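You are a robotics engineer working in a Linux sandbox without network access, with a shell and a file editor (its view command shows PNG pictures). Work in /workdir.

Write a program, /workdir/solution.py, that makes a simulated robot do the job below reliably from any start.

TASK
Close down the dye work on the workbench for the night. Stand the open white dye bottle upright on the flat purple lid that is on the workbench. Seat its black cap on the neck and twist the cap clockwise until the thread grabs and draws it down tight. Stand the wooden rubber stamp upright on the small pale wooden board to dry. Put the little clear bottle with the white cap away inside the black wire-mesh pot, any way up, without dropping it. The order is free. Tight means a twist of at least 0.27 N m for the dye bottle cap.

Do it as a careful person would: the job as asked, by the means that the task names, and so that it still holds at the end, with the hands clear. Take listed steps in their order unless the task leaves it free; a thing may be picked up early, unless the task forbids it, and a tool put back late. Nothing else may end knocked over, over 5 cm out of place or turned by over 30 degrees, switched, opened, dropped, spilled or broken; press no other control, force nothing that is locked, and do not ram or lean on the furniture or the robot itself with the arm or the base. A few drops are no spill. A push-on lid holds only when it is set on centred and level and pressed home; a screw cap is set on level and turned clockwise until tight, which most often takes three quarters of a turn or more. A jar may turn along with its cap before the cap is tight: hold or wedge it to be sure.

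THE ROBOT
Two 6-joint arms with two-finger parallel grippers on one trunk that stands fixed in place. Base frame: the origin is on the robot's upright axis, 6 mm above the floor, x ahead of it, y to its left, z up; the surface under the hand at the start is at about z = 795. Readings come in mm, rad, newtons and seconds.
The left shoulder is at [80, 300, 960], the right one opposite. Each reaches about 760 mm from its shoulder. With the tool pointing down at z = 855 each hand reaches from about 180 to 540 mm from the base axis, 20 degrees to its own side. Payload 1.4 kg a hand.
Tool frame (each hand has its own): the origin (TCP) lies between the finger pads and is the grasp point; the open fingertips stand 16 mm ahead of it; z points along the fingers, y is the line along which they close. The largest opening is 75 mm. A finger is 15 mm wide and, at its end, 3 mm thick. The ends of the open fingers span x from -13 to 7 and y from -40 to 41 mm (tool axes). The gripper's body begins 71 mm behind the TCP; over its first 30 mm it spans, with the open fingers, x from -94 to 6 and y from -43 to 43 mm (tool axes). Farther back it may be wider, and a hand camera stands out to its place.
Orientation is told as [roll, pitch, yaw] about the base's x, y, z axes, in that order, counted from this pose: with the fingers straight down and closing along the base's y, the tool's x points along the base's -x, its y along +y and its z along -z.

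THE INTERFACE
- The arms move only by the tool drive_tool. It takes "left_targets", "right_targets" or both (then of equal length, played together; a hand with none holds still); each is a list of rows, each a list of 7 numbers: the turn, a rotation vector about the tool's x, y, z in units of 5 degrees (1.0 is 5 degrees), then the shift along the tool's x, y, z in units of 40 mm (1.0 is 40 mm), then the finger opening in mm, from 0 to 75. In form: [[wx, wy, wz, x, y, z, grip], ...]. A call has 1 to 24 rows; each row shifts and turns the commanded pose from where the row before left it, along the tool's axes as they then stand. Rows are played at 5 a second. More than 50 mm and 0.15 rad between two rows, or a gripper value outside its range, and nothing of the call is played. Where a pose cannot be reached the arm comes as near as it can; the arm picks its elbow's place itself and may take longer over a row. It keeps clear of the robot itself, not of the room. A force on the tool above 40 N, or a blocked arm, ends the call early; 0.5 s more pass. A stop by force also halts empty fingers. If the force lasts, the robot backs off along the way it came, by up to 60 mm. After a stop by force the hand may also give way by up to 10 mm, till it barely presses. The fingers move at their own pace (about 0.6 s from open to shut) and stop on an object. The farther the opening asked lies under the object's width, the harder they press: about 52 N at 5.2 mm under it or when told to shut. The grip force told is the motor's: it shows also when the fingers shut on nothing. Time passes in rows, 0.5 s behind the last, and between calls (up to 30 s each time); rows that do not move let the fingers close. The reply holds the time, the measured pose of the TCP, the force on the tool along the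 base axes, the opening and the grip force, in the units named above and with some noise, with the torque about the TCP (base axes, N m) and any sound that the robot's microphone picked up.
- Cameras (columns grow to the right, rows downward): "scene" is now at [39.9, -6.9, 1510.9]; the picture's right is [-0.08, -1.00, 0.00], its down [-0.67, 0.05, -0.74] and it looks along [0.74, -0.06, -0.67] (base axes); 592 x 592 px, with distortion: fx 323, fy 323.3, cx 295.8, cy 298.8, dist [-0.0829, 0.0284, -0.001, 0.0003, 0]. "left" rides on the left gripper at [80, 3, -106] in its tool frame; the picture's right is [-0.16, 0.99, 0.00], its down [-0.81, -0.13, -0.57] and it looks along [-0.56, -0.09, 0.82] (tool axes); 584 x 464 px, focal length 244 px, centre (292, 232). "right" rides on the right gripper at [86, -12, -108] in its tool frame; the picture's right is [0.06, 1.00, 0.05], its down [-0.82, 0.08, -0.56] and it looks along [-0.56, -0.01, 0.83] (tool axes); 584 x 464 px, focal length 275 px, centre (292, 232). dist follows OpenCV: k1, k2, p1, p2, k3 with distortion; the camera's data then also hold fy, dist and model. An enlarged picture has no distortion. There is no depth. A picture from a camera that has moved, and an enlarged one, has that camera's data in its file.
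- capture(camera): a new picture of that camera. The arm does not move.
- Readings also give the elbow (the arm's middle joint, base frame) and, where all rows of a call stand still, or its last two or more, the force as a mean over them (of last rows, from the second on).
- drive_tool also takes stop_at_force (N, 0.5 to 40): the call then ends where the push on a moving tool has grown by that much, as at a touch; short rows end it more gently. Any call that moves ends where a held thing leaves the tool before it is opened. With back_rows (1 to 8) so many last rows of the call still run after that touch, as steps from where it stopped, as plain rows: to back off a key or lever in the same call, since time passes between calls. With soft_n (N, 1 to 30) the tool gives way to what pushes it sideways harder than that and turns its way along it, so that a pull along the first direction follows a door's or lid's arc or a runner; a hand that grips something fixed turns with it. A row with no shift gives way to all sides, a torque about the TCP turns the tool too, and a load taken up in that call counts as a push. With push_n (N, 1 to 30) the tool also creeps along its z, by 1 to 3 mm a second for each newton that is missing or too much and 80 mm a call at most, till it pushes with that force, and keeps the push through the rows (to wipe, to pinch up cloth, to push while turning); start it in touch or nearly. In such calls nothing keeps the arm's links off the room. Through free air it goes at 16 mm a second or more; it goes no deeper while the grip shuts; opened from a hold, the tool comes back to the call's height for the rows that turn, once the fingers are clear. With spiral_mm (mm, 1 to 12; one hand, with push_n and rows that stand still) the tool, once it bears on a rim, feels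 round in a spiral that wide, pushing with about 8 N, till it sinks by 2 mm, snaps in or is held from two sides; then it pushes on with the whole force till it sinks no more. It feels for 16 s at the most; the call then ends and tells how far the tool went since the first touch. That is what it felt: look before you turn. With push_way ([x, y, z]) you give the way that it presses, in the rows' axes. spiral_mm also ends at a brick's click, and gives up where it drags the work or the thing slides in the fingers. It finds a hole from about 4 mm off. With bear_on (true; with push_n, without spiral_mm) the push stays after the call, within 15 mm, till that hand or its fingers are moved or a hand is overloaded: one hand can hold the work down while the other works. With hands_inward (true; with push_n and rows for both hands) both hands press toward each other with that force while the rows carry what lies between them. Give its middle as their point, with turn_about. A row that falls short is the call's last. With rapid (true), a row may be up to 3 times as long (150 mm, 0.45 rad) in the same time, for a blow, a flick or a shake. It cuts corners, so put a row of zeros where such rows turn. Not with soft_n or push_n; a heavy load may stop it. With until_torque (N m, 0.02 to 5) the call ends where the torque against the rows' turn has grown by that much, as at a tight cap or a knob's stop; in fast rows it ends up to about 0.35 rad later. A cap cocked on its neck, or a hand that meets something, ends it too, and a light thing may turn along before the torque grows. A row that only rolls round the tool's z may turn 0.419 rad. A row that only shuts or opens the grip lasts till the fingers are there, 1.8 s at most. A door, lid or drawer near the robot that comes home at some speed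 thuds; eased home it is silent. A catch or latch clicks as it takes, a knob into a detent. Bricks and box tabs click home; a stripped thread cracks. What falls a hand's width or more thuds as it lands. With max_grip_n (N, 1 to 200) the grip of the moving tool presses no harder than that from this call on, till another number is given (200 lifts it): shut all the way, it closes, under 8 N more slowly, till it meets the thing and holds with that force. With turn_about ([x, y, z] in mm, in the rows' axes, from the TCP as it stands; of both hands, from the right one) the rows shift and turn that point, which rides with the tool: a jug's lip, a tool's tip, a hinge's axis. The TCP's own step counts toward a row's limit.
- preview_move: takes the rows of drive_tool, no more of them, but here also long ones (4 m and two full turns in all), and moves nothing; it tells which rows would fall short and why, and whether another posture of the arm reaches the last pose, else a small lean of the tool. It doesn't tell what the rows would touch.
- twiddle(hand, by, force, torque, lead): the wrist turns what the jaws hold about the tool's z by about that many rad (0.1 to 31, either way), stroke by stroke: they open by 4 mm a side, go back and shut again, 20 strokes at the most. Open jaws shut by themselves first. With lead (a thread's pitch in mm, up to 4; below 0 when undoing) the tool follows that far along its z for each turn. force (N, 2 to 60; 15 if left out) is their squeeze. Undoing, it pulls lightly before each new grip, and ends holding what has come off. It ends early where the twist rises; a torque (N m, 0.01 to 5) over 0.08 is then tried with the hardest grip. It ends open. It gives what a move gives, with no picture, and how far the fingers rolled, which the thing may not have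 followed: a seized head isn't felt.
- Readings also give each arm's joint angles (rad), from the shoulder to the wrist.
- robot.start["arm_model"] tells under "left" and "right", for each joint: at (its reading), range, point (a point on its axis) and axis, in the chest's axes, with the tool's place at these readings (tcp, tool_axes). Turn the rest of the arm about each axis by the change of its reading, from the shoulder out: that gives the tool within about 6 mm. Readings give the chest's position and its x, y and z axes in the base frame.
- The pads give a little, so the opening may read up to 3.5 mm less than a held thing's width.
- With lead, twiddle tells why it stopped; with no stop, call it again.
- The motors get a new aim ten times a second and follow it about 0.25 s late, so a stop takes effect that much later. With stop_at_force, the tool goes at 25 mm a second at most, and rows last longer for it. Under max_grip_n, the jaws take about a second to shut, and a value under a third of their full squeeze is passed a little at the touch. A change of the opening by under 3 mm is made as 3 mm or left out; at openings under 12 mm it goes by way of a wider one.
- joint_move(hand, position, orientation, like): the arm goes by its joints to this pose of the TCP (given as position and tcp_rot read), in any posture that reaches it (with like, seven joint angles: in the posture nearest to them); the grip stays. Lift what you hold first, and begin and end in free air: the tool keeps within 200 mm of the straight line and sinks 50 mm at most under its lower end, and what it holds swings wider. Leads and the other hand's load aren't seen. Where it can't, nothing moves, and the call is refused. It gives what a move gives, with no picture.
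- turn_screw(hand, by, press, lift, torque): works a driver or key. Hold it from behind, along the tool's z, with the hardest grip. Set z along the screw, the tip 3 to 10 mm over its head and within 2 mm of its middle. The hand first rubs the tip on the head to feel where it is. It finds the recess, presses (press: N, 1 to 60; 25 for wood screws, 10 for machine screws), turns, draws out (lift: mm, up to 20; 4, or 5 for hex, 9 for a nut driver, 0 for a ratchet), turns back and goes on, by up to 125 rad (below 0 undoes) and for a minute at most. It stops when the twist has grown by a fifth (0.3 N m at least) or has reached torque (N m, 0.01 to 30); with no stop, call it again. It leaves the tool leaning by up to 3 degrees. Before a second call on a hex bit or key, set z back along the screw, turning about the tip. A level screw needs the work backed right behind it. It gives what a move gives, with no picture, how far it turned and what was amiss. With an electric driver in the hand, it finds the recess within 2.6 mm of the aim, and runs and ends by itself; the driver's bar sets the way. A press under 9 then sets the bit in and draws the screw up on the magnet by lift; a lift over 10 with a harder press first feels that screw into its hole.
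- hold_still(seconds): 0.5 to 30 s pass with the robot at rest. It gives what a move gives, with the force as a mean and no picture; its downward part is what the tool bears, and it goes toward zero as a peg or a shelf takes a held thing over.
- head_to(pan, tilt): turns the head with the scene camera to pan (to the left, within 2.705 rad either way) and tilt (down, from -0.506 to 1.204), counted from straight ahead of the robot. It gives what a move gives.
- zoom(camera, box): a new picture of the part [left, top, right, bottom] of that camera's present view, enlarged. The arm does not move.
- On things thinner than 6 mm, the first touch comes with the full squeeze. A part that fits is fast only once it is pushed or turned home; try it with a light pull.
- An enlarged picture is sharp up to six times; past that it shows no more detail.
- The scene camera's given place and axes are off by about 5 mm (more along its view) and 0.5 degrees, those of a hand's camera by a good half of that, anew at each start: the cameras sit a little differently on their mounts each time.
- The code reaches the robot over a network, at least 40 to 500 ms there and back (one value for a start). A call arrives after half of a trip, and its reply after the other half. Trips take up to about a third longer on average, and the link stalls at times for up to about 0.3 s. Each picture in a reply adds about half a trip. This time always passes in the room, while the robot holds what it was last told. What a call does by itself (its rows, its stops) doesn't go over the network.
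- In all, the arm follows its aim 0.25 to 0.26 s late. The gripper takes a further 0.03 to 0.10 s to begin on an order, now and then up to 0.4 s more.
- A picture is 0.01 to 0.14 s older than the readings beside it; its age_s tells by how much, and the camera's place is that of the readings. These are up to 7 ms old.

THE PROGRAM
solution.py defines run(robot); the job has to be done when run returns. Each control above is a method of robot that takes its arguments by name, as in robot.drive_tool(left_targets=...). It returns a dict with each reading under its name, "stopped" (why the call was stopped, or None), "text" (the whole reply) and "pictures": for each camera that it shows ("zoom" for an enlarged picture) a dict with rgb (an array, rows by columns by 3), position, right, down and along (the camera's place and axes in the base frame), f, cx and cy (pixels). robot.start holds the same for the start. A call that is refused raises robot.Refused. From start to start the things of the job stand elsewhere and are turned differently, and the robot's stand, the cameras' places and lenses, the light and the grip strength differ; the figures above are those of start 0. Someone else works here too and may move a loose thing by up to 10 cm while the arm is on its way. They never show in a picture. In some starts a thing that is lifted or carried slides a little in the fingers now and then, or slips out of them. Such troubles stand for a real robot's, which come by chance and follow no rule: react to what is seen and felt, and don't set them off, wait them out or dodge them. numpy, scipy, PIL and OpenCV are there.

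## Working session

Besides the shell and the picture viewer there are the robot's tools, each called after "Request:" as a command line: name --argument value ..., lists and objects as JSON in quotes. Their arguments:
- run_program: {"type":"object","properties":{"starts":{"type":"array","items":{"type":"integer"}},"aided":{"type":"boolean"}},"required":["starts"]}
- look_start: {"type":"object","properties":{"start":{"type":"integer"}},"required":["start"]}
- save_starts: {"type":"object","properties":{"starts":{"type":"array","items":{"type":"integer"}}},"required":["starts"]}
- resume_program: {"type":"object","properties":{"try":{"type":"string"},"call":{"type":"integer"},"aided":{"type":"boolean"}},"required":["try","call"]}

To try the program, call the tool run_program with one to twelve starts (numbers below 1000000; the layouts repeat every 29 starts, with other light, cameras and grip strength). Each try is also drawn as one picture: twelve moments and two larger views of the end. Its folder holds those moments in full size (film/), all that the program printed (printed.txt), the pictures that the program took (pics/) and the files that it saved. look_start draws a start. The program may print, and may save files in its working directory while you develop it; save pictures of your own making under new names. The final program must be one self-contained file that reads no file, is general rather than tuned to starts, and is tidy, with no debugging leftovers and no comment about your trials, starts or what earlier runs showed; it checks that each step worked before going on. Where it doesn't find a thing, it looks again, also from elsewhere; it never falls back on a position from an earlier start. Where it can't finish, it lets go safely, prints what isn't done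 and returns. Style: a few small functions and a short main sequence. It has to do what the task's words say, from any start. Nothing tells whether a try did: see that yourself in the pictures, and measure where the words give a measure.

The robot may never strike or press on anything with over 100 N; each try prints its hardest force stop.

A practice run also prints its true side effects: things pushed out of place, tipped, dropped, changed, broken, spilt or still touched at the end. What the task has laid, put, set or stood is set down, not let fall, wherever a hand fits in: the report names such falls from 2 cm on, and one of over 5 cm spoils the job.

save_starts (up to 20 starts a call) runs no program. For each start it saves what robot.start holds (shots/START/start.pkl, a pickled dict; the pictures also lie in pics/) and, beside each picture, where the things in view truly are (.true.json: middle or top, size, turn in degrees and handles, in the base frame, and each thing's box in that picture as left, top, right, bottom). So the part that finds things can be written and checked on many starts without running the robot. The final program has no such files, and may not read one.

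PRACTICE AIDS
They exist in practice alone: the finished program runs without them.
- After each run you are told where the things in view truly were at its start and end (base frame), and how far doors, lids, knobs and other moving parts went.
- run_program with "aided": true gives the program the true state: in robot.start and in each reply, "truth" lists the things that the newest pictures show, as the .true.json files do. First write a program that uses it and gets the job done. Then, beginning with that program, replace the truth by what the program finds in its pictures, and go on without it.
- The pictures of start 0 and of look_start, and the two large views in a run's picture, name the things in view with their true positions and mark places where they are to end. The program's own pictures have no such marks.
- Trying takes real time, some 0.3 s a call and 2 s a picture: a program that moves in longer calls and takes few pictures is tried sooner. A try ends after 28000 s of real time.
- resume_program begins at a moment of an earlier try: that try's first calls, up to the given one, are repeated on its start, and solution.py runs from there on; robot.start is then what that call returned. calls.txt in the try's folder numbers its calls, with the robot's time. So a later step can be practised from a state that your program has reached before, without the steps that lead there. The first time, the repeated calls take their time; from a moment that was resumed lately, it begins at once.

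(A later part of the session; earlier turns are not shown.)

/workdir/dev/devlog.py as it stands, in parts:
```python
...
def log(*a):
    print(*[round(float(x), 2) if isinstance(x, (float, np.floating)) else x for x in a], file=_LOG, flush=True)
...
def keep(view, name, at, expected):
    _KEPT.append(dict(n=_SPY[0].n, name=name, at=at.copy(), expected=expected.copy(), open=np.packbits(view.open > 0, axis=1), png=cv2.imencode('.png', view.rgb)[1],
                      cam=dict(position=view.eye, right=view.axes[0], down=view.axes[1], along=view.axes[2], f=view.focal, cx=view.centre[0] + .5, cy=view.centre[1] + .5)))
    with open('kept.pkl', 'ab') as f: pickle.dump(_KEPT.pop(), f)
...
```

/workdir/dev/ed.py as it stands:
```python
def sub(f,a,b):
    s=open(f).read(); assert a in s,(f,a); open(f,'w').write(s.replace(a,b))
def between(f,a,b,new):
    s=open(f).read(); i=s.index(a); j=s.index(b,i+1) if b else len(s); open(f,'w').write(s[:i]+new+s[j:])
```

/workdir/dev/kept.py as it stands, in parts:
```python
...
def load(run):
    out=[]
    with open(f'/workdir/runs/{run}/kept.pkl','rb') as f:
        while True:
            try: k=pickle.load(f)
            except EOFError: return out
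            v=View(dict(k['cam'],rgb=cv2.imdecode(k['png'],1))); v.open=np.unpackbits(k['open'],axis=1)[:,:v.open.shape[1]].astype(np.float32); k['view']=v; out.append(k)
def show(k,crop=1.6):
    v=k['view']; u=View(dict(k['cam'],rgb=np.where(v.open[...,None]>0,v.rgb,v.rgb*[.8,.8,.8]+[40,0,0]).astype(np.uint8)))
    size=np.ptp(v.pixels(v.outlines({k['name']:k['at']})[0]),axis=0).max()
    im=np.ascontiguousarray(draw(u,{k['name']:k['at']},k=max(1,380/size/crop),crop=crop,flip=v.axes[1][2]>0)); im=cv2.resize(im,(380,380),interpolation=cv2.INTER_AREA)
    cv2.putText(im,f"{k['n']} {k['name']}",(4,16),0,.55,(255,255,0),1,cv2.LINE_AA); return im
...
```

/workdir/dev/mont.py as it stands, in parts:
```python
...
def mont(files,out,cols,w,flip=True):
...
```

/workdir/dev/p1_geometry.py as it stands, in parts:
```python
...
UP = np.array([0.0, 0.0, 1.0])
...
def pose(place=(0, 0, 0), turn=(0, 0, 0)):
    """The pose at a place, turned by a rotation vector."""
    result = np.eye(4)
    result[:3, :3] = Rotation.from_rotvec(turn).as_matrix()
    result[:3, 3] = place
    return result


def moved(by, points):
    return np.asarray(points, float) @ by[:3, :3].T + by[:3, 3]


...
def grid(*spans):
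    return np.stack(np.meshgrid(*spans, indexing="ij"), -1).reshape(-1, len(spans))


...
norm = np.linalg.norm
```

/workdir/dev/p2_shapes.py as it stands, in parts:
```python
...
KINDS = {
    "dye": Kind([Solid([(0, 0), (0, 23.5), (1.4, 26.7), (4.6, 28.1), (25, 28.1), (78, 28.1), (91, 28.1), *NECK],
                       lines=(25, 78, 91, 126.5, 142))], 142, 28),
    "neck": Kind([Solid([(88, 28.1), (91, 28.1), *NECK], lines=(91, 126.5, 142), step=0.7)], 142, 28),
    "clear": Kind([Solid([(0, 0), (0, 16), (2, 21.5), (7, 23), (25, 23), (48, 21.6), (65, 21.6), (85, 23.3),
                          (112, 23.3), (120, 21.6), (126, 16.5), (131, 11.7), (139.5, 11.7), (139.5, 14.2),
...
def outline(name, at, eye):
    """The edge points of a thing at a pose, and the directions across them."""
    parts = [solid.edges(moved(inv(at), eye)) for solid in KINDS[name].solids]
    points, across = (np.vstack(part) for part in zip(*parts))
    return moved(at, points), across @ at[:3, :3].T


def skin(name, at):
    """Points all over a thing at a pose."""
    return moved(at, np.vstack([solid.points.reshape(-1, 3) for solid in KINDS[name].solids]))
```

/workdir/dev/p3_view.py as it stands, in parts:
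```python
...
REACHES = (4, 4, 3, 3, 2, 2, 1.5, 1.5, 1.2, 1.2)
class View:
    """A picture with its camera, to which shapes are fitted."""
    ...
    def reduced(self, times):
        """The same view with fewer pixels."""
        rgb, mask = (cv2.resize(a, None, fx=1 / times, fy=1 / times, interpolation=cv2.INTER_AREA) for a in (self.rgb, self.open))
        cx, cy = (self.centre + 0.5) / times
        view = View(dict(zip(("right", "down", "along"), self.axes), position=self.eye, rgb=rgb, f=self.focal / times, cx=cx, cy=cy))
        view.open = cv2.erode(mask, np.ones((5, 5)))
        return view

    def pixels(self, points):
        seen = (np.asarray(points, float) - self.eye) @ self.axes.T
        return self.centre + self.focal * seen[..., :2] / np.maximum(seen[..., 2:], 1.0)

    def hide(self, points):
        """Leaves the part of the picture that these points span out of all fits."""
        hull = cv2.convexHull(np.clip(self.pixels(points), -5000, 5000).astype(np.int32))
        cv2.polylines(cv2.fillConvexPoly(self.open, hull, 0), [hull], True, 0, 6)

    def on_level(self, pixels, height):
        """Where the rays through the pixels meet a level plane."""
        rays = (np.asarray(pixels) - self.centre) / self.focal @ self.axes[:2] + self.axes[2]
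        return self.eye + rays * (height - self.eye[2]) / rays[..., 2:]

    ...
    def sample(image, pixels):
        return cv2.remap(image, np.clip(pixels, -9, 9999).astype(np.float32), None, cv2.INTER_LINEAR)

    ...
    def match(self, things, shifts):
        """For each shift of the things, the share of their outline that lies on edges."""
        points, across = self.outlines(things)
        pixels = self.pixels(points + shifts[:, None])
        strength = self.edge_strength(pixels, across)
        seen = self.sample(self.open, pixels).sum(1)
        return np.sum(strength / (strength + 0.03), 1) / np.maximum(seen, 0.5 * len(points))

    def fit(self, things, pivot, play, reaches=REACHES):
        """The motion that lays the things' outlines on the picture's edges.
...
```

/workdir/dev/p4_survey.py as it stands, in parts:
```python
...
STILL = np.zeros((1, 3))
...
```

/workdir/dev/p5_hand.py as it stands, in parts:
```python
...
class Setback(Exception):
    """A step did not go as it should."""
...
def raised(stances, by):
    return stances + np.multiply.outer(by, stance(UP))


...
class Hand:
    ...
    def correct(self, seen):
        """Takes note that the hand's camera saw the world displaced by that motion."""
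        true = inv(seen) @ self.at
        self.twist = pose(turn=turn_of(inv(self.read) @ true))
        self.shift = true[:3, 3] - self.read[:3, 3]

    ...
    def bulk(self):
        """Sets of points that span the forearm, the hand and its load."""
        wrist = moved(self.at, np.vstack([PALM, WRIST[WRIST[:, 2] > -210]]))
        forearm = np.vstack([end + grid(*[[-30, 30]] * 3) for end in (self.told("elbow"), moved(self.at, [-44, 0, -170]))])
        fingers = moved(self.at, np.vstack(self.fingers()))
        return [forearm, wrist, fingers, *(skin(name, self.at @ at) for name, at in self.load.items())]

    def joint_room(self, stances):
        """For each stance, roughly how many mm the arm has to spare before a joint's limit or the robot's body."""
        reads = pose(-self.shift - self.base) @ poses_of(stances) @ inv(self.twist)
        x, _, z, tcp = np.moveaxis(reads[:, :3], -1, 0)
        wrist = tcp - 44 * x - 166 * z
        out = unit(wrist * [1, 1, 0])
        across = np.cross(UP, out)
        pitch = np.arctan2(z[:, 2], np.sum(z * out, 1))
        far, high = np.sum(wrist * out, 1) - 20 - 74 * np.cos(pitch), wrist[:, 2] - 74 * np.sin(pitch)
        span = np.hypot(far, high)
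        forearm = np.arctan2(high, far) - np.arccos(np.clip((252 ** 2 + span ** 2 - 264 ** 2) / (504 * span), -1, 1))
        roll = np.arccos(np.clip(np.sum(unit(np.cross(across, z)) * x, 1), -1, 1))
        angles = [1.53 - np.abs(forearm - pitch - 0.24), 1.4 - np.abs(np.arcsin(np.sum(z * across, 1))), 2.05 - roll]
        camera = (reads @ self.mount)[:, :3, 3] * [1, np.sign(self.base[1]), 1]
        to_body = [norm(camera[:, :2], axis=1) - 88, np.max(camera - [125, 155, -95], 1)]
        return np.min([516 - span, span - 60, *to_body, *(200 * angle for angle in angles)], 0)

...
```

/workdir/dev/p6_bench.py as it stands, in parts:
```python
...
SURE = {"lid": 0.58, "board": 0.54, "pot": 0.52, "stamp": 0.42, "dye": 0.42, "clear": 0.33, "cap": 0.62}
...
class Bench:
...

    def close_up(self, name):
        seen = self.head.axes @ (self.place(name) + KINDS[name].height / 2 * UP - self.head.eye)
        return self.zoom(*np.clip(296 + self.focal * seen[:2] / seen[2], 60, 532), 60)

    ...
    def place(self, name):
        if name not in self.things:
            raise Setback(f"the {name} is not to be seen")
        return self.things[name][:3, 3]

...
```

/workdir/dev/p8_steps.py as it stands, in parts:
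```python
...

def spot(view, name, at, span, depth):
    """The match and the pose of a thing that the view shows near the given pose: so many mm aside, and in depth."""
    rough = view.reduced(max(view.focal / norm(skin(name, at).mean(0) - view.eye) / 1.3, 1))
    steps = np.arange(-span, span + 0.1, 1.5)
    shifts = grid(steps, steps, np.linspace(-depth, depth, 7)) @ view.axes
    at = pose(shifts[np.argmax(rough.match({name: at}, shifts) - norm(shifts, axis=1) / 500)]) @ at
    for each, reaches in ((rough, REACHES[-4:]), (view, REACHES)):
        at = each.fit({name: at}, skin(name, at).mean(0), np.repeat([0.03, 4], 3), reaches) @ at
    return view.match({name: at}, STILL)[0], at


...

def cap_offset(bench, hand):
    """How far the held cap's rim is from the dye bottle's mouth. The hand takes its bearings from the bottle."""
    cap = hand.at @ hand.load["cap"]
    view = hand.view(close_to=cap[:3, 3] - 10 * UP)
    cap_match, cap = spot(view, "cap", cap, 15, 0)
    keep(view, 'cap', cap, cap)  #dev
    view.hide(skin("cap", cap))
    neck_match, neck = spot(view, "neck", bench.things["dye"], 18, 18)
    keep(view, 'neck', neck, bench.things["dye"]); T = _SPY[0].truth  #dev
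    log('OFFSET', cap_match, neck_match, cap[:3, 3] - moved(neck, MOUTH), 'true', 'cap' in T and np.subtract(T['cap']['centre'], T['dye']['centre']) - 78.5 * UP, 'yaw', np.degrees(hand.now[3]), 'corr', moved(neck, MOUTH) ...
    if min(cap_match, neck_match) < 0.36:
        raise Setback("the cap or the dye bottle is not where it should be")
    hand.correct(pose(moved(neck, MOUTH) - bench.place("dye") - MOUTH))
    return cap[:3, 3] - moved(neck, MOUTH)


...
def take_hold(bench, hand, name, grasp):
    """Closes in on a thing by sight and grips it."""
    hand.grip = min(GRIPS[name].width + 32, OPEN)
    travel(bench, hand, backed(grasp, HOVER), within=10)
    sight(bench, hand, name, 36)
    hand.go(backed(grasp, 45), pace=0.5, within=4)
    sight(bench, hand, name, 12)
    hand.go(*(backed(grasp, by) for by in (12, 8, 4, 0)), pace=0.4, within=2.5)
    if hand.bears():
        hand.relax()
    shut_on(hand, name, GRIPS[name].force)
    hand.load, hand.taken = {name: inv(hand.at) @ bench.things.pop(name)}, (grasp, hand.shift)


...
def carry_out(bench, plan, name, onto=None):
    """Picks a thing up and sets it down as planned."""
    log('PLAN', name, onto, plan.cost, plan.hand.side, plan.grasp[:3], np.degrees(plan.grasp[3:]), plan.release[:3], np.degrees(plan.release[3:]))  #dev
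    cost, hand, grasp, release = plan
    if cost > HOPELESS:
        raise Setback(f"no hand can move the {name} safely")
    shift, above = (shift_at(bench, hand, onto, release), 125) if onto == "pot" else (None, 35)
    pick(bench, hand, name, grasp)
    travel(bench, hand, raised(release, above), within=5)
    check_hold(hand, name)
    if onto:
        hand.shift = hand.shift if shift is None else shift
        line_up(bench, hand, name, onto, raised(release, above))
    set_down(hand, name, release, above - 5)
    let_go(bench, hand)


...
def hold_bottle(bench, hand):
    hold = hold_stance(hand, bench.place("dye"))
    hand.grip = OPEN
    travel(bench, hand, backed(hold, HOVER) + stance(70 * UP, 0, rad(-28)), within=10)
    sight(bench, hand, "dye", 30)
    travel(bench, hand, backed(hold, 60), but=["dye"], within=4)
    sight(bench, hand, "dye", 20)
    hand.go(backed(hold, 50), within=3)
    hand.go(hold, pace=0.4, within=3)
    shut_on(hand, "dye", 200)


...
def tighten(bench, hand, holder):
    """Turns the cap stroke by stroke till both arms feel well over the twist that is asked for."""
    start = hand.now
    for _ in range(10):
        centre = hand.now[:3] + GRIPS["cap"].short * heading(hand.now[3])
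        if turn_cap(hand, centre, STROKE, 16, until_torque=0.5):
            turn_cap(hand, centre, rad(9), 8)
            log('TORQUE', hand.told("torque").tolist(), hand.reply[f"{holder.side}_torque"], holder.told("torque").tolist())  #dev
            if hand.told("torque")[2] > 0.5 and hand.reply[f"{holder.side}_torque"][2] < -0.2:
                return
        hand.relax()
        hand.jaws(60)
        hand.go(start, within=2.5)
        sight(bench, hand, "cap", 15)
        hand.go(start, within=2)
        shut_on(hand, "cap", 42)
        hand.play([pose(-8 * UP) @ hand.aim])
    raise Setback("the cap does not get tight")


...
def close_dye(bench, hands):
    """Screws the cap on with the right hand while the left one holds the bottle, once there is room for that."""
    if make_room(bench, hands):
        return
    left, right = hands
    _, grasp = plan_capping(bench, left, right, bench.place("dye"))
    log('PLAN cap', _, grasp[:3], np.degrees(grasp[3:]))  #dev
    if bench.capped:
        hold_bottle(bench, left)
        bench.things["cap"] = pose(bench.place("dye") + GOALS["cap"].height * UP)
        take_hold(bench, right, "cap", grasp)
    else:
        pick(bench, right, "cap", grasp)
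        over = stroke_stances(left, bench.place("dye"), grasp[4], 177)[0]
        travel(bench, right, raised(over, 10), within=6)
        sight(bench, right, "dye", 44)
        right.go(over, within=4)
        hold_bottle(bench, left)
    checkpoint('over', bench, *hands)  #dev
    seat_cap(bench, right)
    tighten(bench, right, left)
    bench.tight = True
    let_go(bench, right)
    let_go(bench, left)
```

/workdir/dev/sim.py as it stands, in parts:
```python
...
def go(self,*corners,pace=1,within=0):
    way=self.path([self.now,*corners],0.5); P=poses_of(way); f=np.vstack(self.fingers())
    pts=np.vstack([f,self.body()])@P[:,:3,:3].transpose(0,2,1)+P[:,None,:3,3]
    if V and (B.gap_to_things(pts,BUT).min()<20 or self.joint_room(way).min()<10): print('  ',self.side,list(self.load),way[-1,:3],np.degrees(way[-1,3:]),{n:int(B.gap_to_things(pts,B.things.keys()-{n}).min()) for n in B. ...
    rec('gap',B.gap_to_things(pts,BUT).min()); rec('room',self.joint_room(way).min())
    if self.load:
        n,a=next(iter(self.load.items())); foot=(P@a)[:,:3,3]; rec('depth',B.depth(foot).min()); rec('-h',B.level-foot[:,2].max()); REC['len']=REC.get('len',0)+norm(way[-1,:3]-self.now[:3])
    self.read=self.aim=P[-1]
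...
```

View /tmp/m.png

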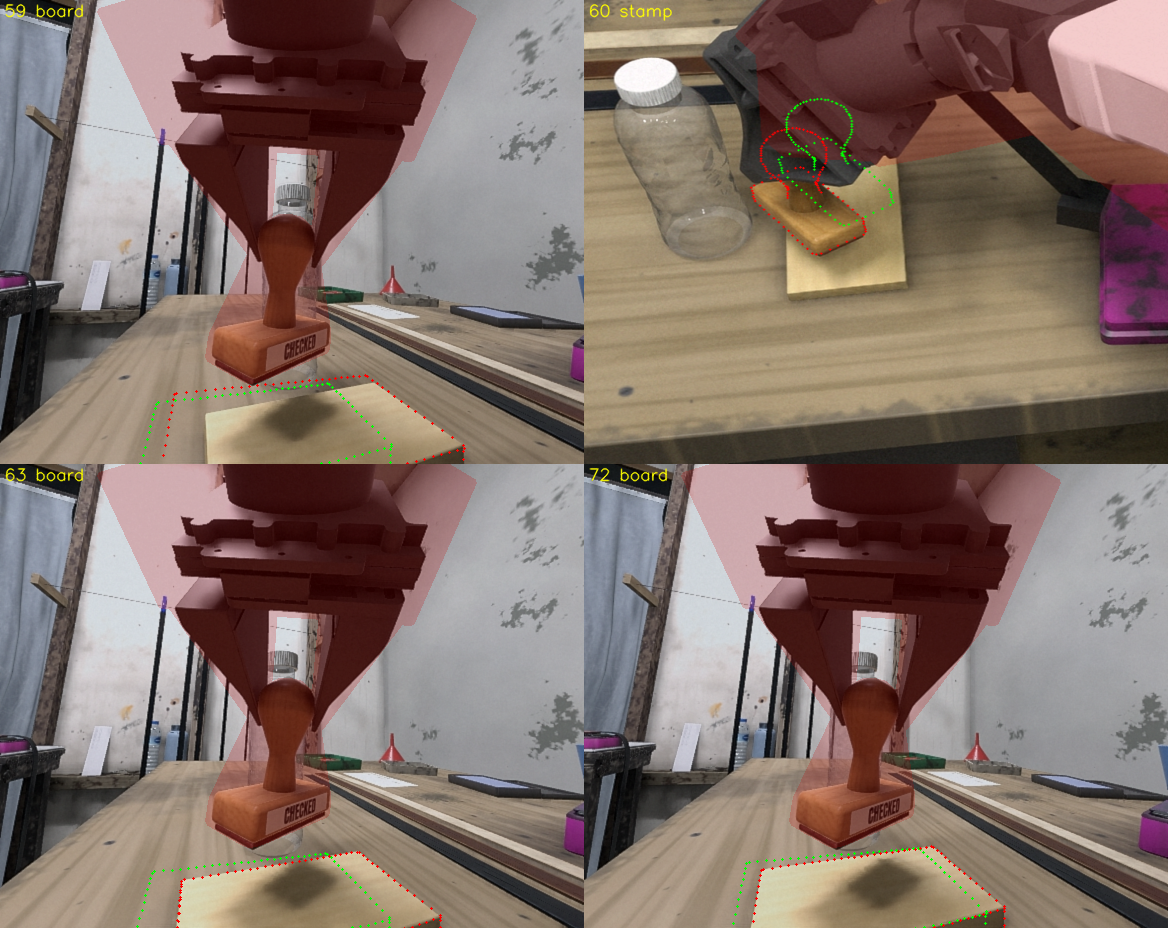

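```bash
cd /workdir/dev; cat > t37.py <<'E'
import re,glob,numpy as np
num=lambda s:np.array([float(x) for x in s.replace(',',' ').split()])
R=[]
def rot(a): return np.array([[np.cos(a),-np.sin(a),0],[np.sin(a),np.cos(a),0],[0,0,1]])
def bear(p,side,wrist=True):
    w=p[:2]-(166*np.sin(np.radians(-p[4]))*np.array([np.cos(np.radians(p[5])),np.sin(np.radians(p[5]))]) if wrist else 0)-[60,300 if side=='l' else -300]
    return np.arctan2(w[1],w[0])
for p in sorted(glob.glob('/workdir/runs/0[23]*/log.txt')):
    run=p.split('/')[-2]
    if run[:3] not in ('021','023','024','026','028','033','034') or run[-3:] in('174','199'): continue
    hist={'l':[],'r':[]}; side=None; pos={}; lastpos={}
    for l in open(p):
        m=re.match(r'\s+#\d+ t\S+ ([lr]) n\d+ \[(.*?)\] \[(.*?)\]',l)
        if m: pos[m[1]]=np.r_[num(m[2]),num(m[3])]
        m=re.match(r'\s+#\d+ (capture|zoom) (left|right)',l)
        if m: side=m[2][0]
        m=re.match(r'cal (\w)\w+ (\S+) \[.*?\] \[(.*?)\]',l)
        if m and float(m[2])>.4: hist[m[1]]=[(num(m[3]),pos[m[1]])]; lastpos[m[1]]=pos[m[1]]
        m=re.match(r'sight (\w+) (\S+) \[(.*?)\] shift \[(.*?)\]',l)
        if m and hist[side] and float(m[2])>.47:
            new=num(m[4]); prev=new+num(m[3])
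            if np.linalg.norm(pos[side][:3]-lastpos[side][:3])>150:
                b=lambda q,w=True,k=1:rot(k*(bear(pos[side],side,w)-bear(q,side,w)))
                cal,cp=hist[side][0]
                R.append(dict(turn=abs(bear(pos[side],side)-bear(lastpos[side],side)),new=new,prev=prev,cal=cal,prevrot=b(lastpos[side])@prev,prevrot_tcp=b(lastpos[side],False)@prev,prevyaw=rot(np.radians(pos[side][5]-lastpos[side][5]))@prev,calrot=b(cp)@cal,
                   halfrot=(b(cp)@cal+b(lastpos[side])@prev)/2,meanrot=np.mean([b(q)@s for s,q in hist[side]],0),prevhalfturn=(b(lastpos[side],False)@prev+prev)/2))
                hist[side].append((new,pos[side]))
            lastpos[side]=pos[side]
for lo in (0,.5):
  S=[r for r in R if r['turn']>lo]; print(len(S))
  for name in list(R[0])[2:]:
    e=np.array([r['new']-r[name] for r in S]); n=np.linalg.norm(e,axis=1)
    print(name,e.mean(0).round(1),e.std(0).round(1),np.percentile(n,[50,90,98,100]).round())
E
python3 t37.py
```

```text
363
prev [-0.2 -0.3 -1.6] [6.4 5.9 4.5] [ 7. 16. 23. 33.]
cal [-0.3  0.4 -3.1] [5.6 5.5 4.3] [ 7. 15. 21. 33.]
prevrot [-1.3 -0.7 -1.6] [7.5 8.5 4.5] [ 8. 19. 34. 46.]
prevrot_tcp [-1.1 -0.5 -1.6] [7.1 8.  4.5] [ 8. 18. 27. 41.]
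prevyaw [-1.1 -0.2 -1.6] [7.9 7.6 4.5] [ 9. 19. 27. 35.]
calrot [-0.8 -0.2 -3.1] [6.4 7.3 4.3] [ 8. 16. 32. 39.]
halfrot [-1.1 -0.4 -2.4] [6.7 7.5 4. ] [ 8. 16. 32. 42.]
meanrot [-1.1 -0.5 -2.4] [6.8 7.4 4.1] [ 8. 17. 32. 40.]
prevhalfturn [-0.7 -0.4 -1.6] [6.2 6.4 4.5] [ 7. 16. 23. 34.]
177
prev [-0.7 -0.6 -1.4] [8.  7.3 4.9] [ 9. 19. 23. 33.]
cal [-0.8  0.9 -3.4] [6.7 6.2 4.2] [ 7. 18. 23. 33.]
prevrot [-2.6 -1.1 -1.4] [ 9.4 11.4  4.9] [12. 25. 37. 46.]
prevrot_tcp [-2.2 -0.8 -1.4] [ 8.6 10.5  4.9] [11. 24. 29. 41.]
prevyaw [-2.2  0.1 -1.4] [9.  9.2 4.9] [11. 22. 29. 35.]
calrot [-1.6 -0.  -3.4] [7.7 9.2 4.2] [ 8. 20. 37. 39.]
halfrot [-2.1 -0.6 -2.4] [8.2 9.9 4.1] [ 9. 21. 37. 42.]
meanrot [-2.  -0.8 -2.5] [8.3 9.5 3.9] [ 9. 19. 37. 40.]
prevhalfturn [-1.4 -0.7 -1.4] [7.5 8.3 4.9] [ 9. 20. 25. 34.]
```

```bash
cd /workdir/dev; python3 -c "
from kept import *
from p8_steps import *
ims=[]
for r in ('174','176','178','179','199'):
  for k in load('034_start'+r):
    if k['name']=='dye' and k['view'].eye[2]>1300:
      ims.append(show(k,1.5)); print(r,k['n'],k['view'].match({'dye':k['at']},STILL))
mont(ims[:8],'/tmp/m.png',4,330)
"
```

```text
174 341 [0.32]
176 203 [0.41]
178 233 [0.36]
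179 203 [0.36]
199 319 [0.3]
```

View /tmp/m.png

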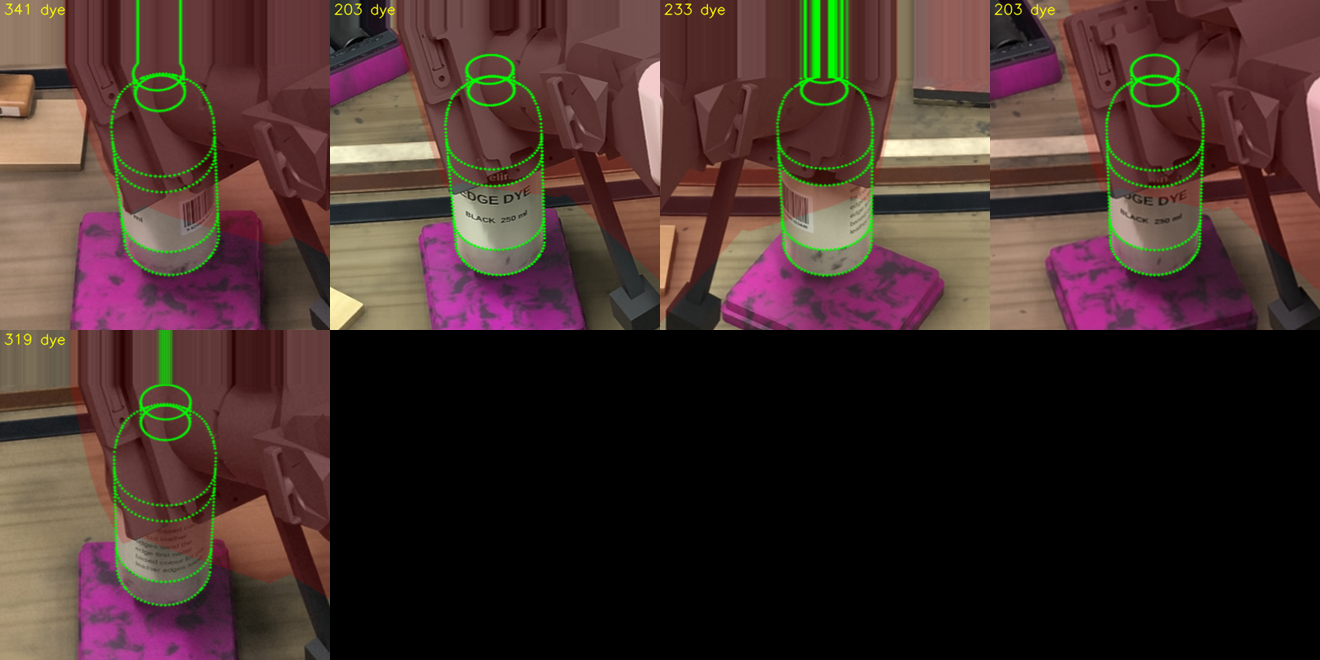

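```bash
cd /workdir/dev; awk '/#286 /||f{f=1;print} /SETBACK/&&f{exit}' ../runs/034_start196/log.txt | grep -v "miss" | sed 's/  */ /g; s/\[ /[/g; s/right hand out of reach.*short by/OOR/' | cut -c1-170; grep -l "robot's body" ../runs/*/log.txt; grep -h "robot's body" ../runs/*/log.txt | grep "#" | sed 's/  */ /g; s/\[ /[/g' | cut -c1-130
```

```text
 #286 t518.8 r n24 [241.5 -447.9 878.4] [5.5 -50.2 -81. ] F [-3.8 -1. -1.7] T [0.04, -0.06, 0.07] g 63.6 0.1 
 #287 t520.2 r n4 [199.9 -475.4 866.5] [4.8 -47.5 -97.4] F [-1.1 1.4 -1.1] T [0.01, 0.0, -0.04] g 63.6 0.1 
 #288 zoom right
sight cap 0.84 [-22. -10.8 6.6] shift [-6.1 4.6 -2.7]
 #289 t522.3 r n6 [182.5 -531. 856.1] [7.2 -48.5 -99.8] F [0.8 -1. 1.5] T [0.02, 0.03, 0.01] g 63.6 0.1 
 #290 t523.5 r n3 [179.8 -528.3 851.5] [6.2 -48.2 -98.9] F [2. -0.4 -0.7] T [-0.01, -0.03, -0.06] g 63.6 0.0 
 #291 zoom right
sight cap 0.83 [6. 6.4 -7.2] shift [-12.1 -1.8 4.5]
 #292 t525.2 r n8 [191.1 -526. 838.4] [4.8 -43.4 -92.8] F [-0.5 0.3 2.9] T [0.12, 0.0, 0.09] g 63.6 0.1 ['stops so far: 1, the hardest at 49 N', "stopped in row 5 (right 
SETBACK the right arm was stopped: stopped in row 5 (right hand): the force on the tool passed its limit at 49 N (the readings are from after the stop) (hand on the robot
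../runs/024_start103/log.txt
../runs/026_start109/log.txt
../runs/034_start196/log.txt
 #88 t151.7 r n20 [214.7 -131.6 985.5] [1. -71.8 40.2] F [3.5 0.7 -1.5] T [0.06, 0.0, 0.11] g 64.1 0.1 ["right hand out of reach, 
 #90 t182.8 r n24 [225.2 -449.6 886.8] [6.5 -52.9 -55.1] F [1.9 1.5 0.8] T [0.02, -0.05, -0.11] g 64.0 0.0 ["right hand out of rea
 #96 t188.0 r n5 [225. -450.2 889.2] [7.2 -53.5 -55.6] F [-0.8 -2.6 -0.6] T [-0.05, -0.04, -0.03] g 74.9 0.0 ["right hand out of r
 #110 t226.5 r n24 [219.8 -454.2 890.9] [5.4 -50.9 -51.9] F [3.6 1.9 -0.9] T [-0.05, -0.09, -0.08] g 64.0 0.1 ["right hand out of 
 #116 t231.6 r n5 [218.4 -452.7 891.2] [6.3 -50.8 -52.7] F [3. 0.5 -2.8] T [-0.07, -0.06, -0.01] g 74.9 0.1 ["right hand out of re
 #197 t397.9 r n24 [212.6 -474.9 883.2] [7.7 -52.4 -63.1] F [5.4 2.8 2.1] T [0.49, 0.44, -0.49] g 64.0 0.1 ["right hand out of rea
 #203 t402.9 r n5 [212.1 -474.1 886.3] [7.4 -53.1 -62.9] F [-0.3 -1.8 -2.5] T [0.0, -0.11, 0.02] g 74.9 0.1 ["right hand out of re
 #236 t481.0 r n24 [233.6 -434.7 893.9] [5.8 -54.3 -48. ] F [0.7 3.7 1.1] T [-0.08, 0.0, -0.05] g 64.0 0.0 ["right hand out of rea
 #242 t486.1 r n4 [233. -433.3 893.7] [7.2 -54. -49.1] F [1.9 0.3 -2.7] T [-0.05, -0.03, -0.11] g 74.9 0.1 ["right hand out of rea
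 #256 t525.6 r n24 [233.2 -435.6 894.7] [6. -54.5 -48.2] F [0.7 1.8 2.4] T [0.06, -0.02, -0.06] g 64.0 0.1 ["right hand out of rea
 #262 t530.6 r n4 [232. -434.1 896.2] [6.7 -54.7 -48.5] F [1.5 1.2 -2.5] T [-0.01, -0.08, -0.03] g 74.9 0.0 ["right hand out of re
 #276 t570.3 r n24 [236.5 -432.2 894.7] [5.9 -54.9 -46.2] F [-3.6 0.6 -0.3] T [0.02, -0.02, 0.02] g 64.0 0.0 ["right hand out of r
 #282 t575.2 r n3 [234.9 -427.9 896. ] [6.3 -54.3 -46.3] F [0.1 -1.2 -2.7] T [-0.07, -0.02, 0.02] g 74.9 0.0 ["right hand out of r
 #292 t525.2 r n8 [191.1 -526. 838.4] [4.8 -43.4 -92.8] F [-0.5 0.3 2.9] T [0.12, 0.0, 0.09] g 63.6 0.1 ['stops so far: 1, the har
```

```bash
cd /workdir/dev; cat > /tmp/e.py <<'E'
from ed import *
sub('p5_hand.py','[125, 155, -95]','[142, 155, -95]')
between('p8_steps.py','def spot(','def cap_offset(','''def spot(view, name, at, spans):
    """The match and the pose of a thing near the given pose, sought so many mm far along each of the view's axes."""
    rough = view.reduced(max(view.focal / norm(skin(name, at).mean(0) - view.eye) / 1.3, 1))
    wide, high, deep = np.broadcast_to(spans, 3)
    shifts = grid(np.arange(-wide, wide + 1, 1.5), np.arange(-high, high + 1, 1.5), np.linspace(-deep, deep, 7))
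    shifts = shifts @ view.axes
    at = pose(shifts[np.argmax(rough.match({name: at}, shifts) - norm(shifts, axis=1) / 500)]) @ at
    for each, reaches in ((rough, REACHES[-4:]), (view, REACHES)):
        at = each.fit({name: at}, skin(name, at).mean(0), np.repeat([0.03, 4], 3), reaches) @ at
    return view.match({name: at}, STILL)[0], at


def sight(bench, hand, name, spans=27):
    """Checks that a thing is near its place, and takes the hand's bearings from it."""
    expected, middle = bench.things[name], UP * KINDS[name].height * 0.8
    view = hand.view(moved(expected, middle) if name in ("cap", "clear") else None)
    for held, at in hand.load.items():
        view.hide(skin(held, hand.at @ at))
    match, at = spot(view, name, expected, spans)
    miss = moved(at, middle) - moved(expected, middle)
    log('sight', name, match, miss, 'shift', hand.shift - miss); keep(view, name, at, expected)  #dev
    if match < min(SURE[name], 0.5) or norm(miss) > 1.35 * np.max(spans):
        raise Setback(f"the {name} is no longer where it was")
    hand.correct(pose(miss))


def displacement(view, name, expected):
    """How far beside its expected pose the head camera sees a thing's foot; None where that is hidden."""
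    points = outline(name, expected, view.eye)[0]
    shown = view.sample(view.open, view.pixels(points)[None])[0]
    match, at = spot(view, name, expected, (24, 21, 12))
    log('displ', name, shown[points[:, 2] < expected[2, 3] + 40].mean(), match / min(2 * shown.mean() + 1e-9, 1), view.on_level(view.pixels(at[:3, 3]), expected[2, 3]) - expected[:3, 3]); keep(view, name, at, expected)  #dev
    if shown[points[:, 2] < expected[2, 3] + 40].mean() < 0.65:
        return None
    if match < min(0.9 * SURE[name], 0.45) * min(2.5 * shown.mean(), 1):
        raise Setback(f"the {name} is not where it should be")
    return view.on_level(view.pixels(at[:3, 3]), expected[2, 3]) - expected[:3, 3]


def aim_at(bench, hand, name, onto):
    """Takes the hand's bearings from how its load hangs over the goal. Returns whether that could be seen."""
    if onto == "board":
        with suppress(Setback):
            sight(bench, hand, onto, (33, 9, 6))
            return True
    at, held = hand.at @ hand.load[name], None
    view = bench.close_up(at[:3, 3])
    *arm, load = hand.bulk()
    for part in arm:
        view.hide(part)
    with suppress(Setback):
        held = displacement(view, name, at)
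    view.hide(load)
    goal = displacement(view, onto, bench.things[onto]) if onto else None
    hand.shift = hand.shift + (0 if held is None else held) - (0 if goal is None else goal)
    return held is not None


def line_up(bench, hand, name, onto, hover):
    """Centres the held thing over its goal, and looks again after each large correction."""
    for _ in range(3):
        shift = hand.shift
        if not aim_at(bench, hand, name, onto) or norm((hand.shift - shift)[:2]) < 7:
            return
        hand.go(hover, pace=0.5, within=4)


''')
sub('p8_steps.py','sight(bench, hand, name, 36)\n    hand.go','sight(bench, hand, name)\n    hand.go')
sub('p8_steps.py','sight(bench, hand, name, 12)','sight(bench, hand, name, 12)')
sub('p8_steps.py','sight(bench, hand, name, 36)','sight(bench, hand, name)')
sub('p8_steps.py','sight(bench, hand, "dye", 30)','sight(bench, hand, "dye")')
sub('p8_steps.py','sight(bench, hand, "dye", 20)','sight(bench, hand, "dye", 15)')
sub('p8_steps.py','sight(bench, hand, "cap", 15)','sight(bench, hand, "cap", 12)')
sub('p8_steps.py','sight(bench, right, "dye", 44)','sight(bench, right, "dye", (54, 27, 33))')
sub('p8_steps.py','''    if onto:
        hand.shift = hand.shift if shift is None else shift
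        line_up(bench, hand, name, onto, raised(release, above))
''','''    hand.shift = hand.shift if shift is None else shift
    line_up(bench, hand, name, onto, raised(release, above))
''')
sub('p6_bench.py','''    def close_up(self, name):
        seen = self.head.axes @ (self.place(name) + KINDS[name].height / 2 * UP - self.head.eye)''','''    def close_up(self, point):
        seen = self.head.axes @ (point - self.head.eye)''')
E
cat ed.py; python3 /tmp/e.py 2>&1 || (cp /tmp/e.py e_.py; python3 e_.py); grep -n "spot(\|sight(" p8_steps.py | grep -v work_spot; cat sim.py
```

```text
def sub(f,a,b):
    s=open(f).read(); assert a in s,(f,a); open(f,'w').write(s.replace(a,b))
def between(f,a,b,new):
    s=open(f).read(); i=s.index(a); j=s.index(b,i+1) if b else len(s); open(f,'w').write(s[:i]+new+s[j:])
Traceback (most recent call last):
  File "/tmp/e.py", line 1, in <module>
    from ed import *
ModuleNotFoundError: No module named 'ed'
46:def spot(view, name, at, spans):
58:def sight(bench, hand, name, spans=27):
64:    match, at = spot(view, name, expected, spans)
76:    match, at = spot(view, name, expected, (24, 21, 12))
89:            sight(bench, hand, onto, (33, 9, 6))
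117:    cap_match, cap = spot(view, "cap", cap, 15, 0)
120:    neck_match, neck = spot(view, "neck", bench.things["dye"], 18, 18)
149:    sight(bench, hand, name)
151:    sight(bench, hand, name, 12)
208:    sight(bench, hand, name)
231:    plan, relay = best_transfer(bench, hands, name, bench.place(onto) + height * UP, onto), relay_spot(bench, hands, name)
244:    sight(bench, hand, "dye")
246:    sight(bench, hand, "dye", 15)
296:        sight(bench, hand, "cap", 12)
307:        aside = relay_spot(bench.imagined("dye", place), hands, "cap")
335:        sight(bench, right, "dye", (54, 27, 33))
# kinematic dry run of the planner over layouts
import sys,builtins,time
from dbg import *
src=''.join(l for f in sorted(glob.glob('p[0-9]_*.py')) for l in open(f) if '#dev' not in l)
exec(src)
np.set_printoptions(precision=0,suppress=True,linewidth=200)
class Rb:
    def __init__(s,n): s.start=pickle.load(open(f'/workdir/shots/{n}/start.pkl','rb'))
    def head_to(s,**k): pass
REC={}; V=os.environ.get('V')
def rec(k,v): REC[k]=min(REC.get(k,999),v)
def go(self,*corners,pace=1,within=0):
    way=self.path([self.now,*corners],0.5); P=poses_of(way); f=np.vstack(self.fingers())
    pts=np.vstack([f,self.body()])@P[:,:3,:3].transpose(0,2,1)+P[:,None,:3,3]
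    if V and (B.gap_to_things(pts,BUT).min()<20 or self.joint_room(way).min()<10): print('  ',self.side,list(self.load),way[-1,:3],np.degrees(way[-1,3:]),{n:int(B.gap_to_things(pts,B.things.keys()-{n}).min()) for n in B.things if B.gap_to_things(pts,B.things.keys()-{n}).min()<20},int(self.joint_room(way).min()))
    rec('gap',B.gap_to_things(pts,BUT).min()); rec('room',self.joint_room(way).min())
    if self.load:
        n,a=next(iter(self.load.items())); foot=(P@a)[:,:3,3]; rec('depth',B.depth(foot).min()); rec('-h',B.level-foot[:,2].max()); REC['len']=REC.get('len',0)+norm(way[-1,:3]-self.now[:3])
    self.read=self.aim=P[-1]
Hand.go=go; Hand.relax=lambda s:None
Hand.told=lambda s,w:np.array(s.grip if w=='opening' else s.reply[s.side+'_'+w])
def jaws(s,o,f=0): s.grip=o
Hand.jaws=jaws
def shut_on(hand,name,force): hand.grip=GRIPS[name].width
check_hold=sight=lambda *a:None; aim_at=lambda *a:False; lower=lambda hand,goal,step=4:hand.go(goal)
def seat_cap(bench,hand): hand.go(raised(hand.now,-27)); bench.things['cap']=hand.at@hand.load.pop('cap')
def tighten(bench,hand,holder): hand.go(hand.now-stance([0,0,0],STROKE))
def setup(n):
    global B
    r=Rb(n); B=Bench(r); B.__dict__.update(pickle.load(open('cache.pkl','rb'))[n%29])
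    H=[Hand(r,s) for s in ('left','right')]
    for h in H: h.read=h.aim=poses_of(h.rest)[0]
    return H
def dry(n,order,shake=None):
    global BUT
    H=setup(n); out=[]
    if shake: shake(B)
    for name in order:
        for _ in range(3):
            if B.tight if name=='cap' else B.in_place(name): break
            REC.clear(); BUT={name,GOALS[name].onto}|({'cap'} if name=='dye' else set())
            close_dye(B,H) if name=='cap' else bring(B,H,name)
            for h in H:
                if norm(h.now-h.rest)>60: travel(B,h,h.rest)
            if B.tight: B.capped=True; B.things.pop('cap',0)
            out.append(f"{name[:2]} g{REC['gap']:.0f} r{REC['room']:.0f} d{REC['depth']:.0f} h{-REC['-h']:.0f}")
    return out
if __name__=='__main__':
    order=sys.argv[1].split(',')
    have={int(os.path.basename(d))%29:int(os.path.basename(d)) for d in glob.glob('/workdir/shots/*')}
    for n in (map(int,sys.argv[2:]) if sys.argv[2:] else sorted(pickle.load(open('cache.pkl','rb')))):
        try: print(n,' | '.join(dry(have[n],order)),flush=True)
        except (Setback,KeyError) as e: print(n,'ERR',e)
```

```bash
cd /workdir/dev; python3 -c "
from ed import *
sub('p8_steps.py','spot(view, \"cap\", cap, 15, 0)','spot(view, \"cap\", cap, (15, 15, 0))')
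sub('p8_steps.py','bench.things[\"dye\"], 18, 18)','bench.things[\"dye\"], 18)')
"; sed -n 48,76p p2_shapes.py; cat > t39.py <<'E'
from kept import *
from p8_steps import *
import glob
ims=[]
for p in sorted(glob.glob('/workdir/runs/0[23]*/kept.pkl')):
    run=p.split('/')[-2]
    with open(p,'rb') as f:
        while True:
            try: k=pickle.load(f)
            except EOFError: break
            if k['name']=='clear' and k['cam']['position'][2]>1300:
                v=View(dict(k['cam'],rgb=cv2.imdecode(k['png'],1))); v.open=np.unpackbits(k['open'],axis=1)[:,:v.open.shape[1]].astype(np.float32)
                e=k['expected']; pts=outline('clear',e,v.eye)[0]; shown=v.sample(v.open,v.pixels(pts)[None])[0]; out=[]
                for sp in ((24,21,12),(15,12,9)):
                    m,at=spot(v,'clear',e,sp); out+= [round(float(m),2),(v.on_level(v.pixels(at[:3,3]),e[2,3])-e[:3,3])[:2].round()]
                    if sp[0]==24: k1=dict(k,view=v,at=at)
                print(run,k['n'],round(float(shown[pts[:,2]<e[2,3]+40].mean()),2),round(float(shown.mean()),2),*out)
                if out[0]<.33: ims.append(show(k1,1.3))
mont(ims[:12],'/tmp/m.png',4,330)
E
python3 t39.py
```

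```text
NECK = [(102, 28), (109, 26.8), (116, 24.5), (122, 19), (126.5, 13.2), (142, 13.2), (142, 0)]
KINDS = {
    "dye": Kind([Solid([(0, 0), (0, 23.5), (1.4, 26.7), (4.6, 28.1), (25, 28.1), (78, 28.1), (91, 28.1), *NECK],
                       lines=(25, 78, 91, 126.5, 142))], 142, 28),
    "neck": Kind([Solid([(88, 28.1), (91, 28.1), *NECK], lines=(91, 126.5, 142), step=0.7)], 142, 28),
    "clear": Kind([Solid([(0, 0), (0, 16), (2, 21.5), (7, 23), (25, 23), (48, 21.6), (65, 21.6), (85, 23.3),
                          (112, 23.3), (120, 21.6), (126, 16.5), (131, 11.7), (139.5, 11.7), (139.5, 14.2),
                          (152, 14.2), (152, 0)], lines=(152,))], 152, 24),
    "cap": Kind([Solid([(0, 0), (0, 16.4), (13.8, 16.4), (14.6, 16), (15, 15.2), (15, 0)], lines=(14.6,))], 15, 17),
    "pot": Kind([Solid([(0, 0), (0, 39), (8.5, 39.6), (8.5, 0)]), Solid([(30, 39.5), (80, 39.5)]),
                 Solid([(92.5, 38), (92.5, 40.3), (98, 40.3), (98, 38), (92.5, 38), (92.5, 40.3)])], 98, 41),
    "stamp": Kind([Solid([(5, 0), (5, 3), (15.5, 3), (15.5, 0)], (27.9, 12.3)),
                   Solid([(22, 8.5), (34, 7), (45, 10.3), (55, 14.7), (62, 15.8), (68, 14.8), (73, 11.4), (76.5, 7),
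                          (78, 0)])], 78, 4, (28, 12)),
    "lid": Kind([Solid([(0, 0), (0, 6), (8, 6), (19, 3), (19, 0)], (52.8, 43), lines=(19,))], 20, 6, (53, 43)),
    "board": Kind([Solid([(0, 0), (0, 1), (8.8, 1), (8.8, 0)], (28.9, 53.9), lines=(8.8,))], 9, 1, (29, 54)),
}


def outline(name, at, eye):
    """The edge points of a thing at a pose, and the directions across them."""
    parts = [solid.edges(moved(inv(at), eye)) for solid in KINDS[name].solids]
    points, across = (np.vstack(part) for part in zip(*parts))
    return moved(at, points), across @ at[:3, :3].T


def skin(name, at):
    """Points all over a thing at a pose."""
    return moved(at, np.vstack([solid.points.reshape(-1, 3) for solid in KINDS[name].solids]))
020_start13 65 0.0 0.0 0.09 [19. 15.] 0.0 [-0.  0.]
020_start15 91 1.0 0.33 0.42 [-2. 10.] 0.43 [-2.  9.]
020_start2 101 1.0 0.47 0.37 [-9. 17.] 0.37 [-9. 17.]
021_start10 107 1.0 0.62 0.4 [-7. 16.] 0.39 [-7. 16.]
021_start27 134 1.0 0.38 0.4 [13. -4.] 0.38 [13. -4.]
021_start3 101 1.0 0.41 0.44 [ 11. -11.] 0.44 [ 11. -11.]
021_start4 97 1.0 0.54 0.52 [-1.  2.] 0.5 [-2.  2.]
021_start7 119 1.0 0.37 0.35 [13. -3.] 0.36 [13. -3.]
021_start8 480 1.0 0.38 0.4 [16. -2.] 0.41 [16. -2.]
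023_start34 311 1.0 0.73 0.57 [8. 1.] 0.57 [8. 1.]
023_start35 243 1.0 0.34 0.37 [6. 6.] 0.37 [6. 6.]
023_start37 289 1.0 0.42 0.52 [ 4. -1.] 0.51 [ 3. -1.]
023_start39 336 1.0 0.66 0.44 [-3.  8.] 0.44 [-3.  8.]
023_start40 262 1.0 0.46 0.5 [ 6. -2.] 0.51 [ 6. -2.]
023_start41 286 1.0 0.54 0.4 [6. 2.] 0.39 [5. 2.]
023_start54 326 1.0 0.41 0.45 [13. -4.] 0.42 [13. -4.]
024_start101 253 0.55 0.16 0.16 [4. 6.] 0.16 [4. 6.]
024_start103 334 1.0 0.74 0.46 [ 3. -5.] 0.45 [ 4. -5.]
024_start104 285 1.0 0.4 0.45 [  9. -16.] 0.44 [  9. -16.]
024_start105 445 1.0 0.56 0.57 [5. 4.] 0.59 [5. 4.]
024_start106 233 0.0 0.0 0.0 [-0.  0.] 0.0 [-0.  0.]
024_start106 303 0.0 0.0 0.12 [-33.  12.] 0.0 [-0.  0.]
024_start107 267 1.0 0.72 0.53 [ 7. -7.] 0.55 [ 7. -8.]
024_start108 265 1.0 0.72 0.45 [ 1. -5.] 0.47 [ 1. -5.]
024_start96 276 1.0 0.44 0.43 [1. 6.] 0.4 [2. 6.]
026_start105 295 1.0 0.66 0.54 [-1.  2.] 0.55 [-1.  2.]
026_start109 152 0.42 0.17 0.24 [-11.  -1.] 0.24 [-11.  -1.]
026_start110 279 1.0 0.65 0.48 [ 1. -2.] 0.48 [ 1. -2.]
026_start111 270 1.0 0.59 0.55 [4. 1.] 0.55 [4. 1.]
026_start113 281 1.0 0.73 0.51 [2. 2.] 0.51 [2. 2.]
026_start115 259 1.0 0.73 0.47 [ 2. -2.] 0.47 [ 2. -2.]
026_start116 286 1.0 0.65 0.62 [1. 2.] 0.62 [1. 2.]
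026_start125 257 1.0 0.37 0.38 [3. 1.] 0.39 [3. 1.]
026_start127 261 1.0 0.44 0.54 [3. 1.] 0.54 [3. 1.]
026_start135 253 0.0 0.0 0.28 [-22.  20.] 0.26 [-21.   7.]
028_start118 283 1.0 0.32 0.34 [3. 3.] 0.34 [3. 3.]
028_start129 255 0.0 0.0 0.24 [ 4. 21.] 0.24 [ 5. 18.]
028_start130 278 0.54 0.23 0.24 [  8. -10.] 0.24 [  8. -10.]
028_start131 398 1.0 0.4 0.5 [ 6. -0.] 0.5 [ 6. -0.]
028_start132 304 1.0 0.65 0.54 [3. 1.] 0.55 [3. 1.]
028_start138 203 0.35 0.12 0.28 [-24.  -5.] 0.01 [-0. -0.]
028_start140 362 1.0 0.56 0.51 [-1. -0.] 0.51 [-1. -0.]
028_start141 243 1.0 0.35 0.35 [  8. -10.] 0.34 [  8. -10.]
028_start141 319 1.0 0.33 0.34 [ 9. -4.] 0.34 [ 8. -4.]
028_start141 393 1.0 0.32 0.32 [ 11. -12.] 0.32 [ 10. -11.]
033_start146 278 1.0 0.71 0.45 [1. 0.] 0.44 [1. 0.]
033_start148 278 1.0 0.46 0.52 [2. 1.] 0.49 [2. 1.]
033_start158 240 0.0 0.0 0.24 [ 9. 24.] 0.22 [17.  4.]
033_start159 253 0.46 0.2 0.25 [ 1. -3.] 0.26 [ 1. -3.]
033_start160 286 1.0 0.38 0.44 [ 8. -1.] 0.44 [ 8. -1.]
033_start164 252 0.0 0.0 0.11 [-36.   7.] 0.0 [0. 0.]
033_start167 251 0.46 0.2 0.27 [-23.  13.] 0.26 [-22.  -1.]
033_start170 321 1.0 0.35 0.25 [-13.   6.] 0.25 [-16.   9.]
033_start170 384 1.0 0.31 0.28 [ 7. -8.] 0.3 [ 7. -8.]
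034_start174 417 1.0 0.38 0.4 [-1.  0.] 0.4 [-1.  0.]
034_start176 280 1.0 0.44 0.41 [-1.  2.] 0.46 [ 4. -1.]
034_start178 309 1.0 0.38 0.36 [-4.  3.] 0.35 [-10.   6.]
034_start179 276 1.0 0.71 0.58 [1. 2.] 0.58 [1. 2.]
034_start196 242 0.46 0.2 0.26 [-5.  2.] 0.25 [-5.  2.]
034_start199 363 1.0 0.38 0.27 [-23.  10.] 0.29 [-13.   1.]
```

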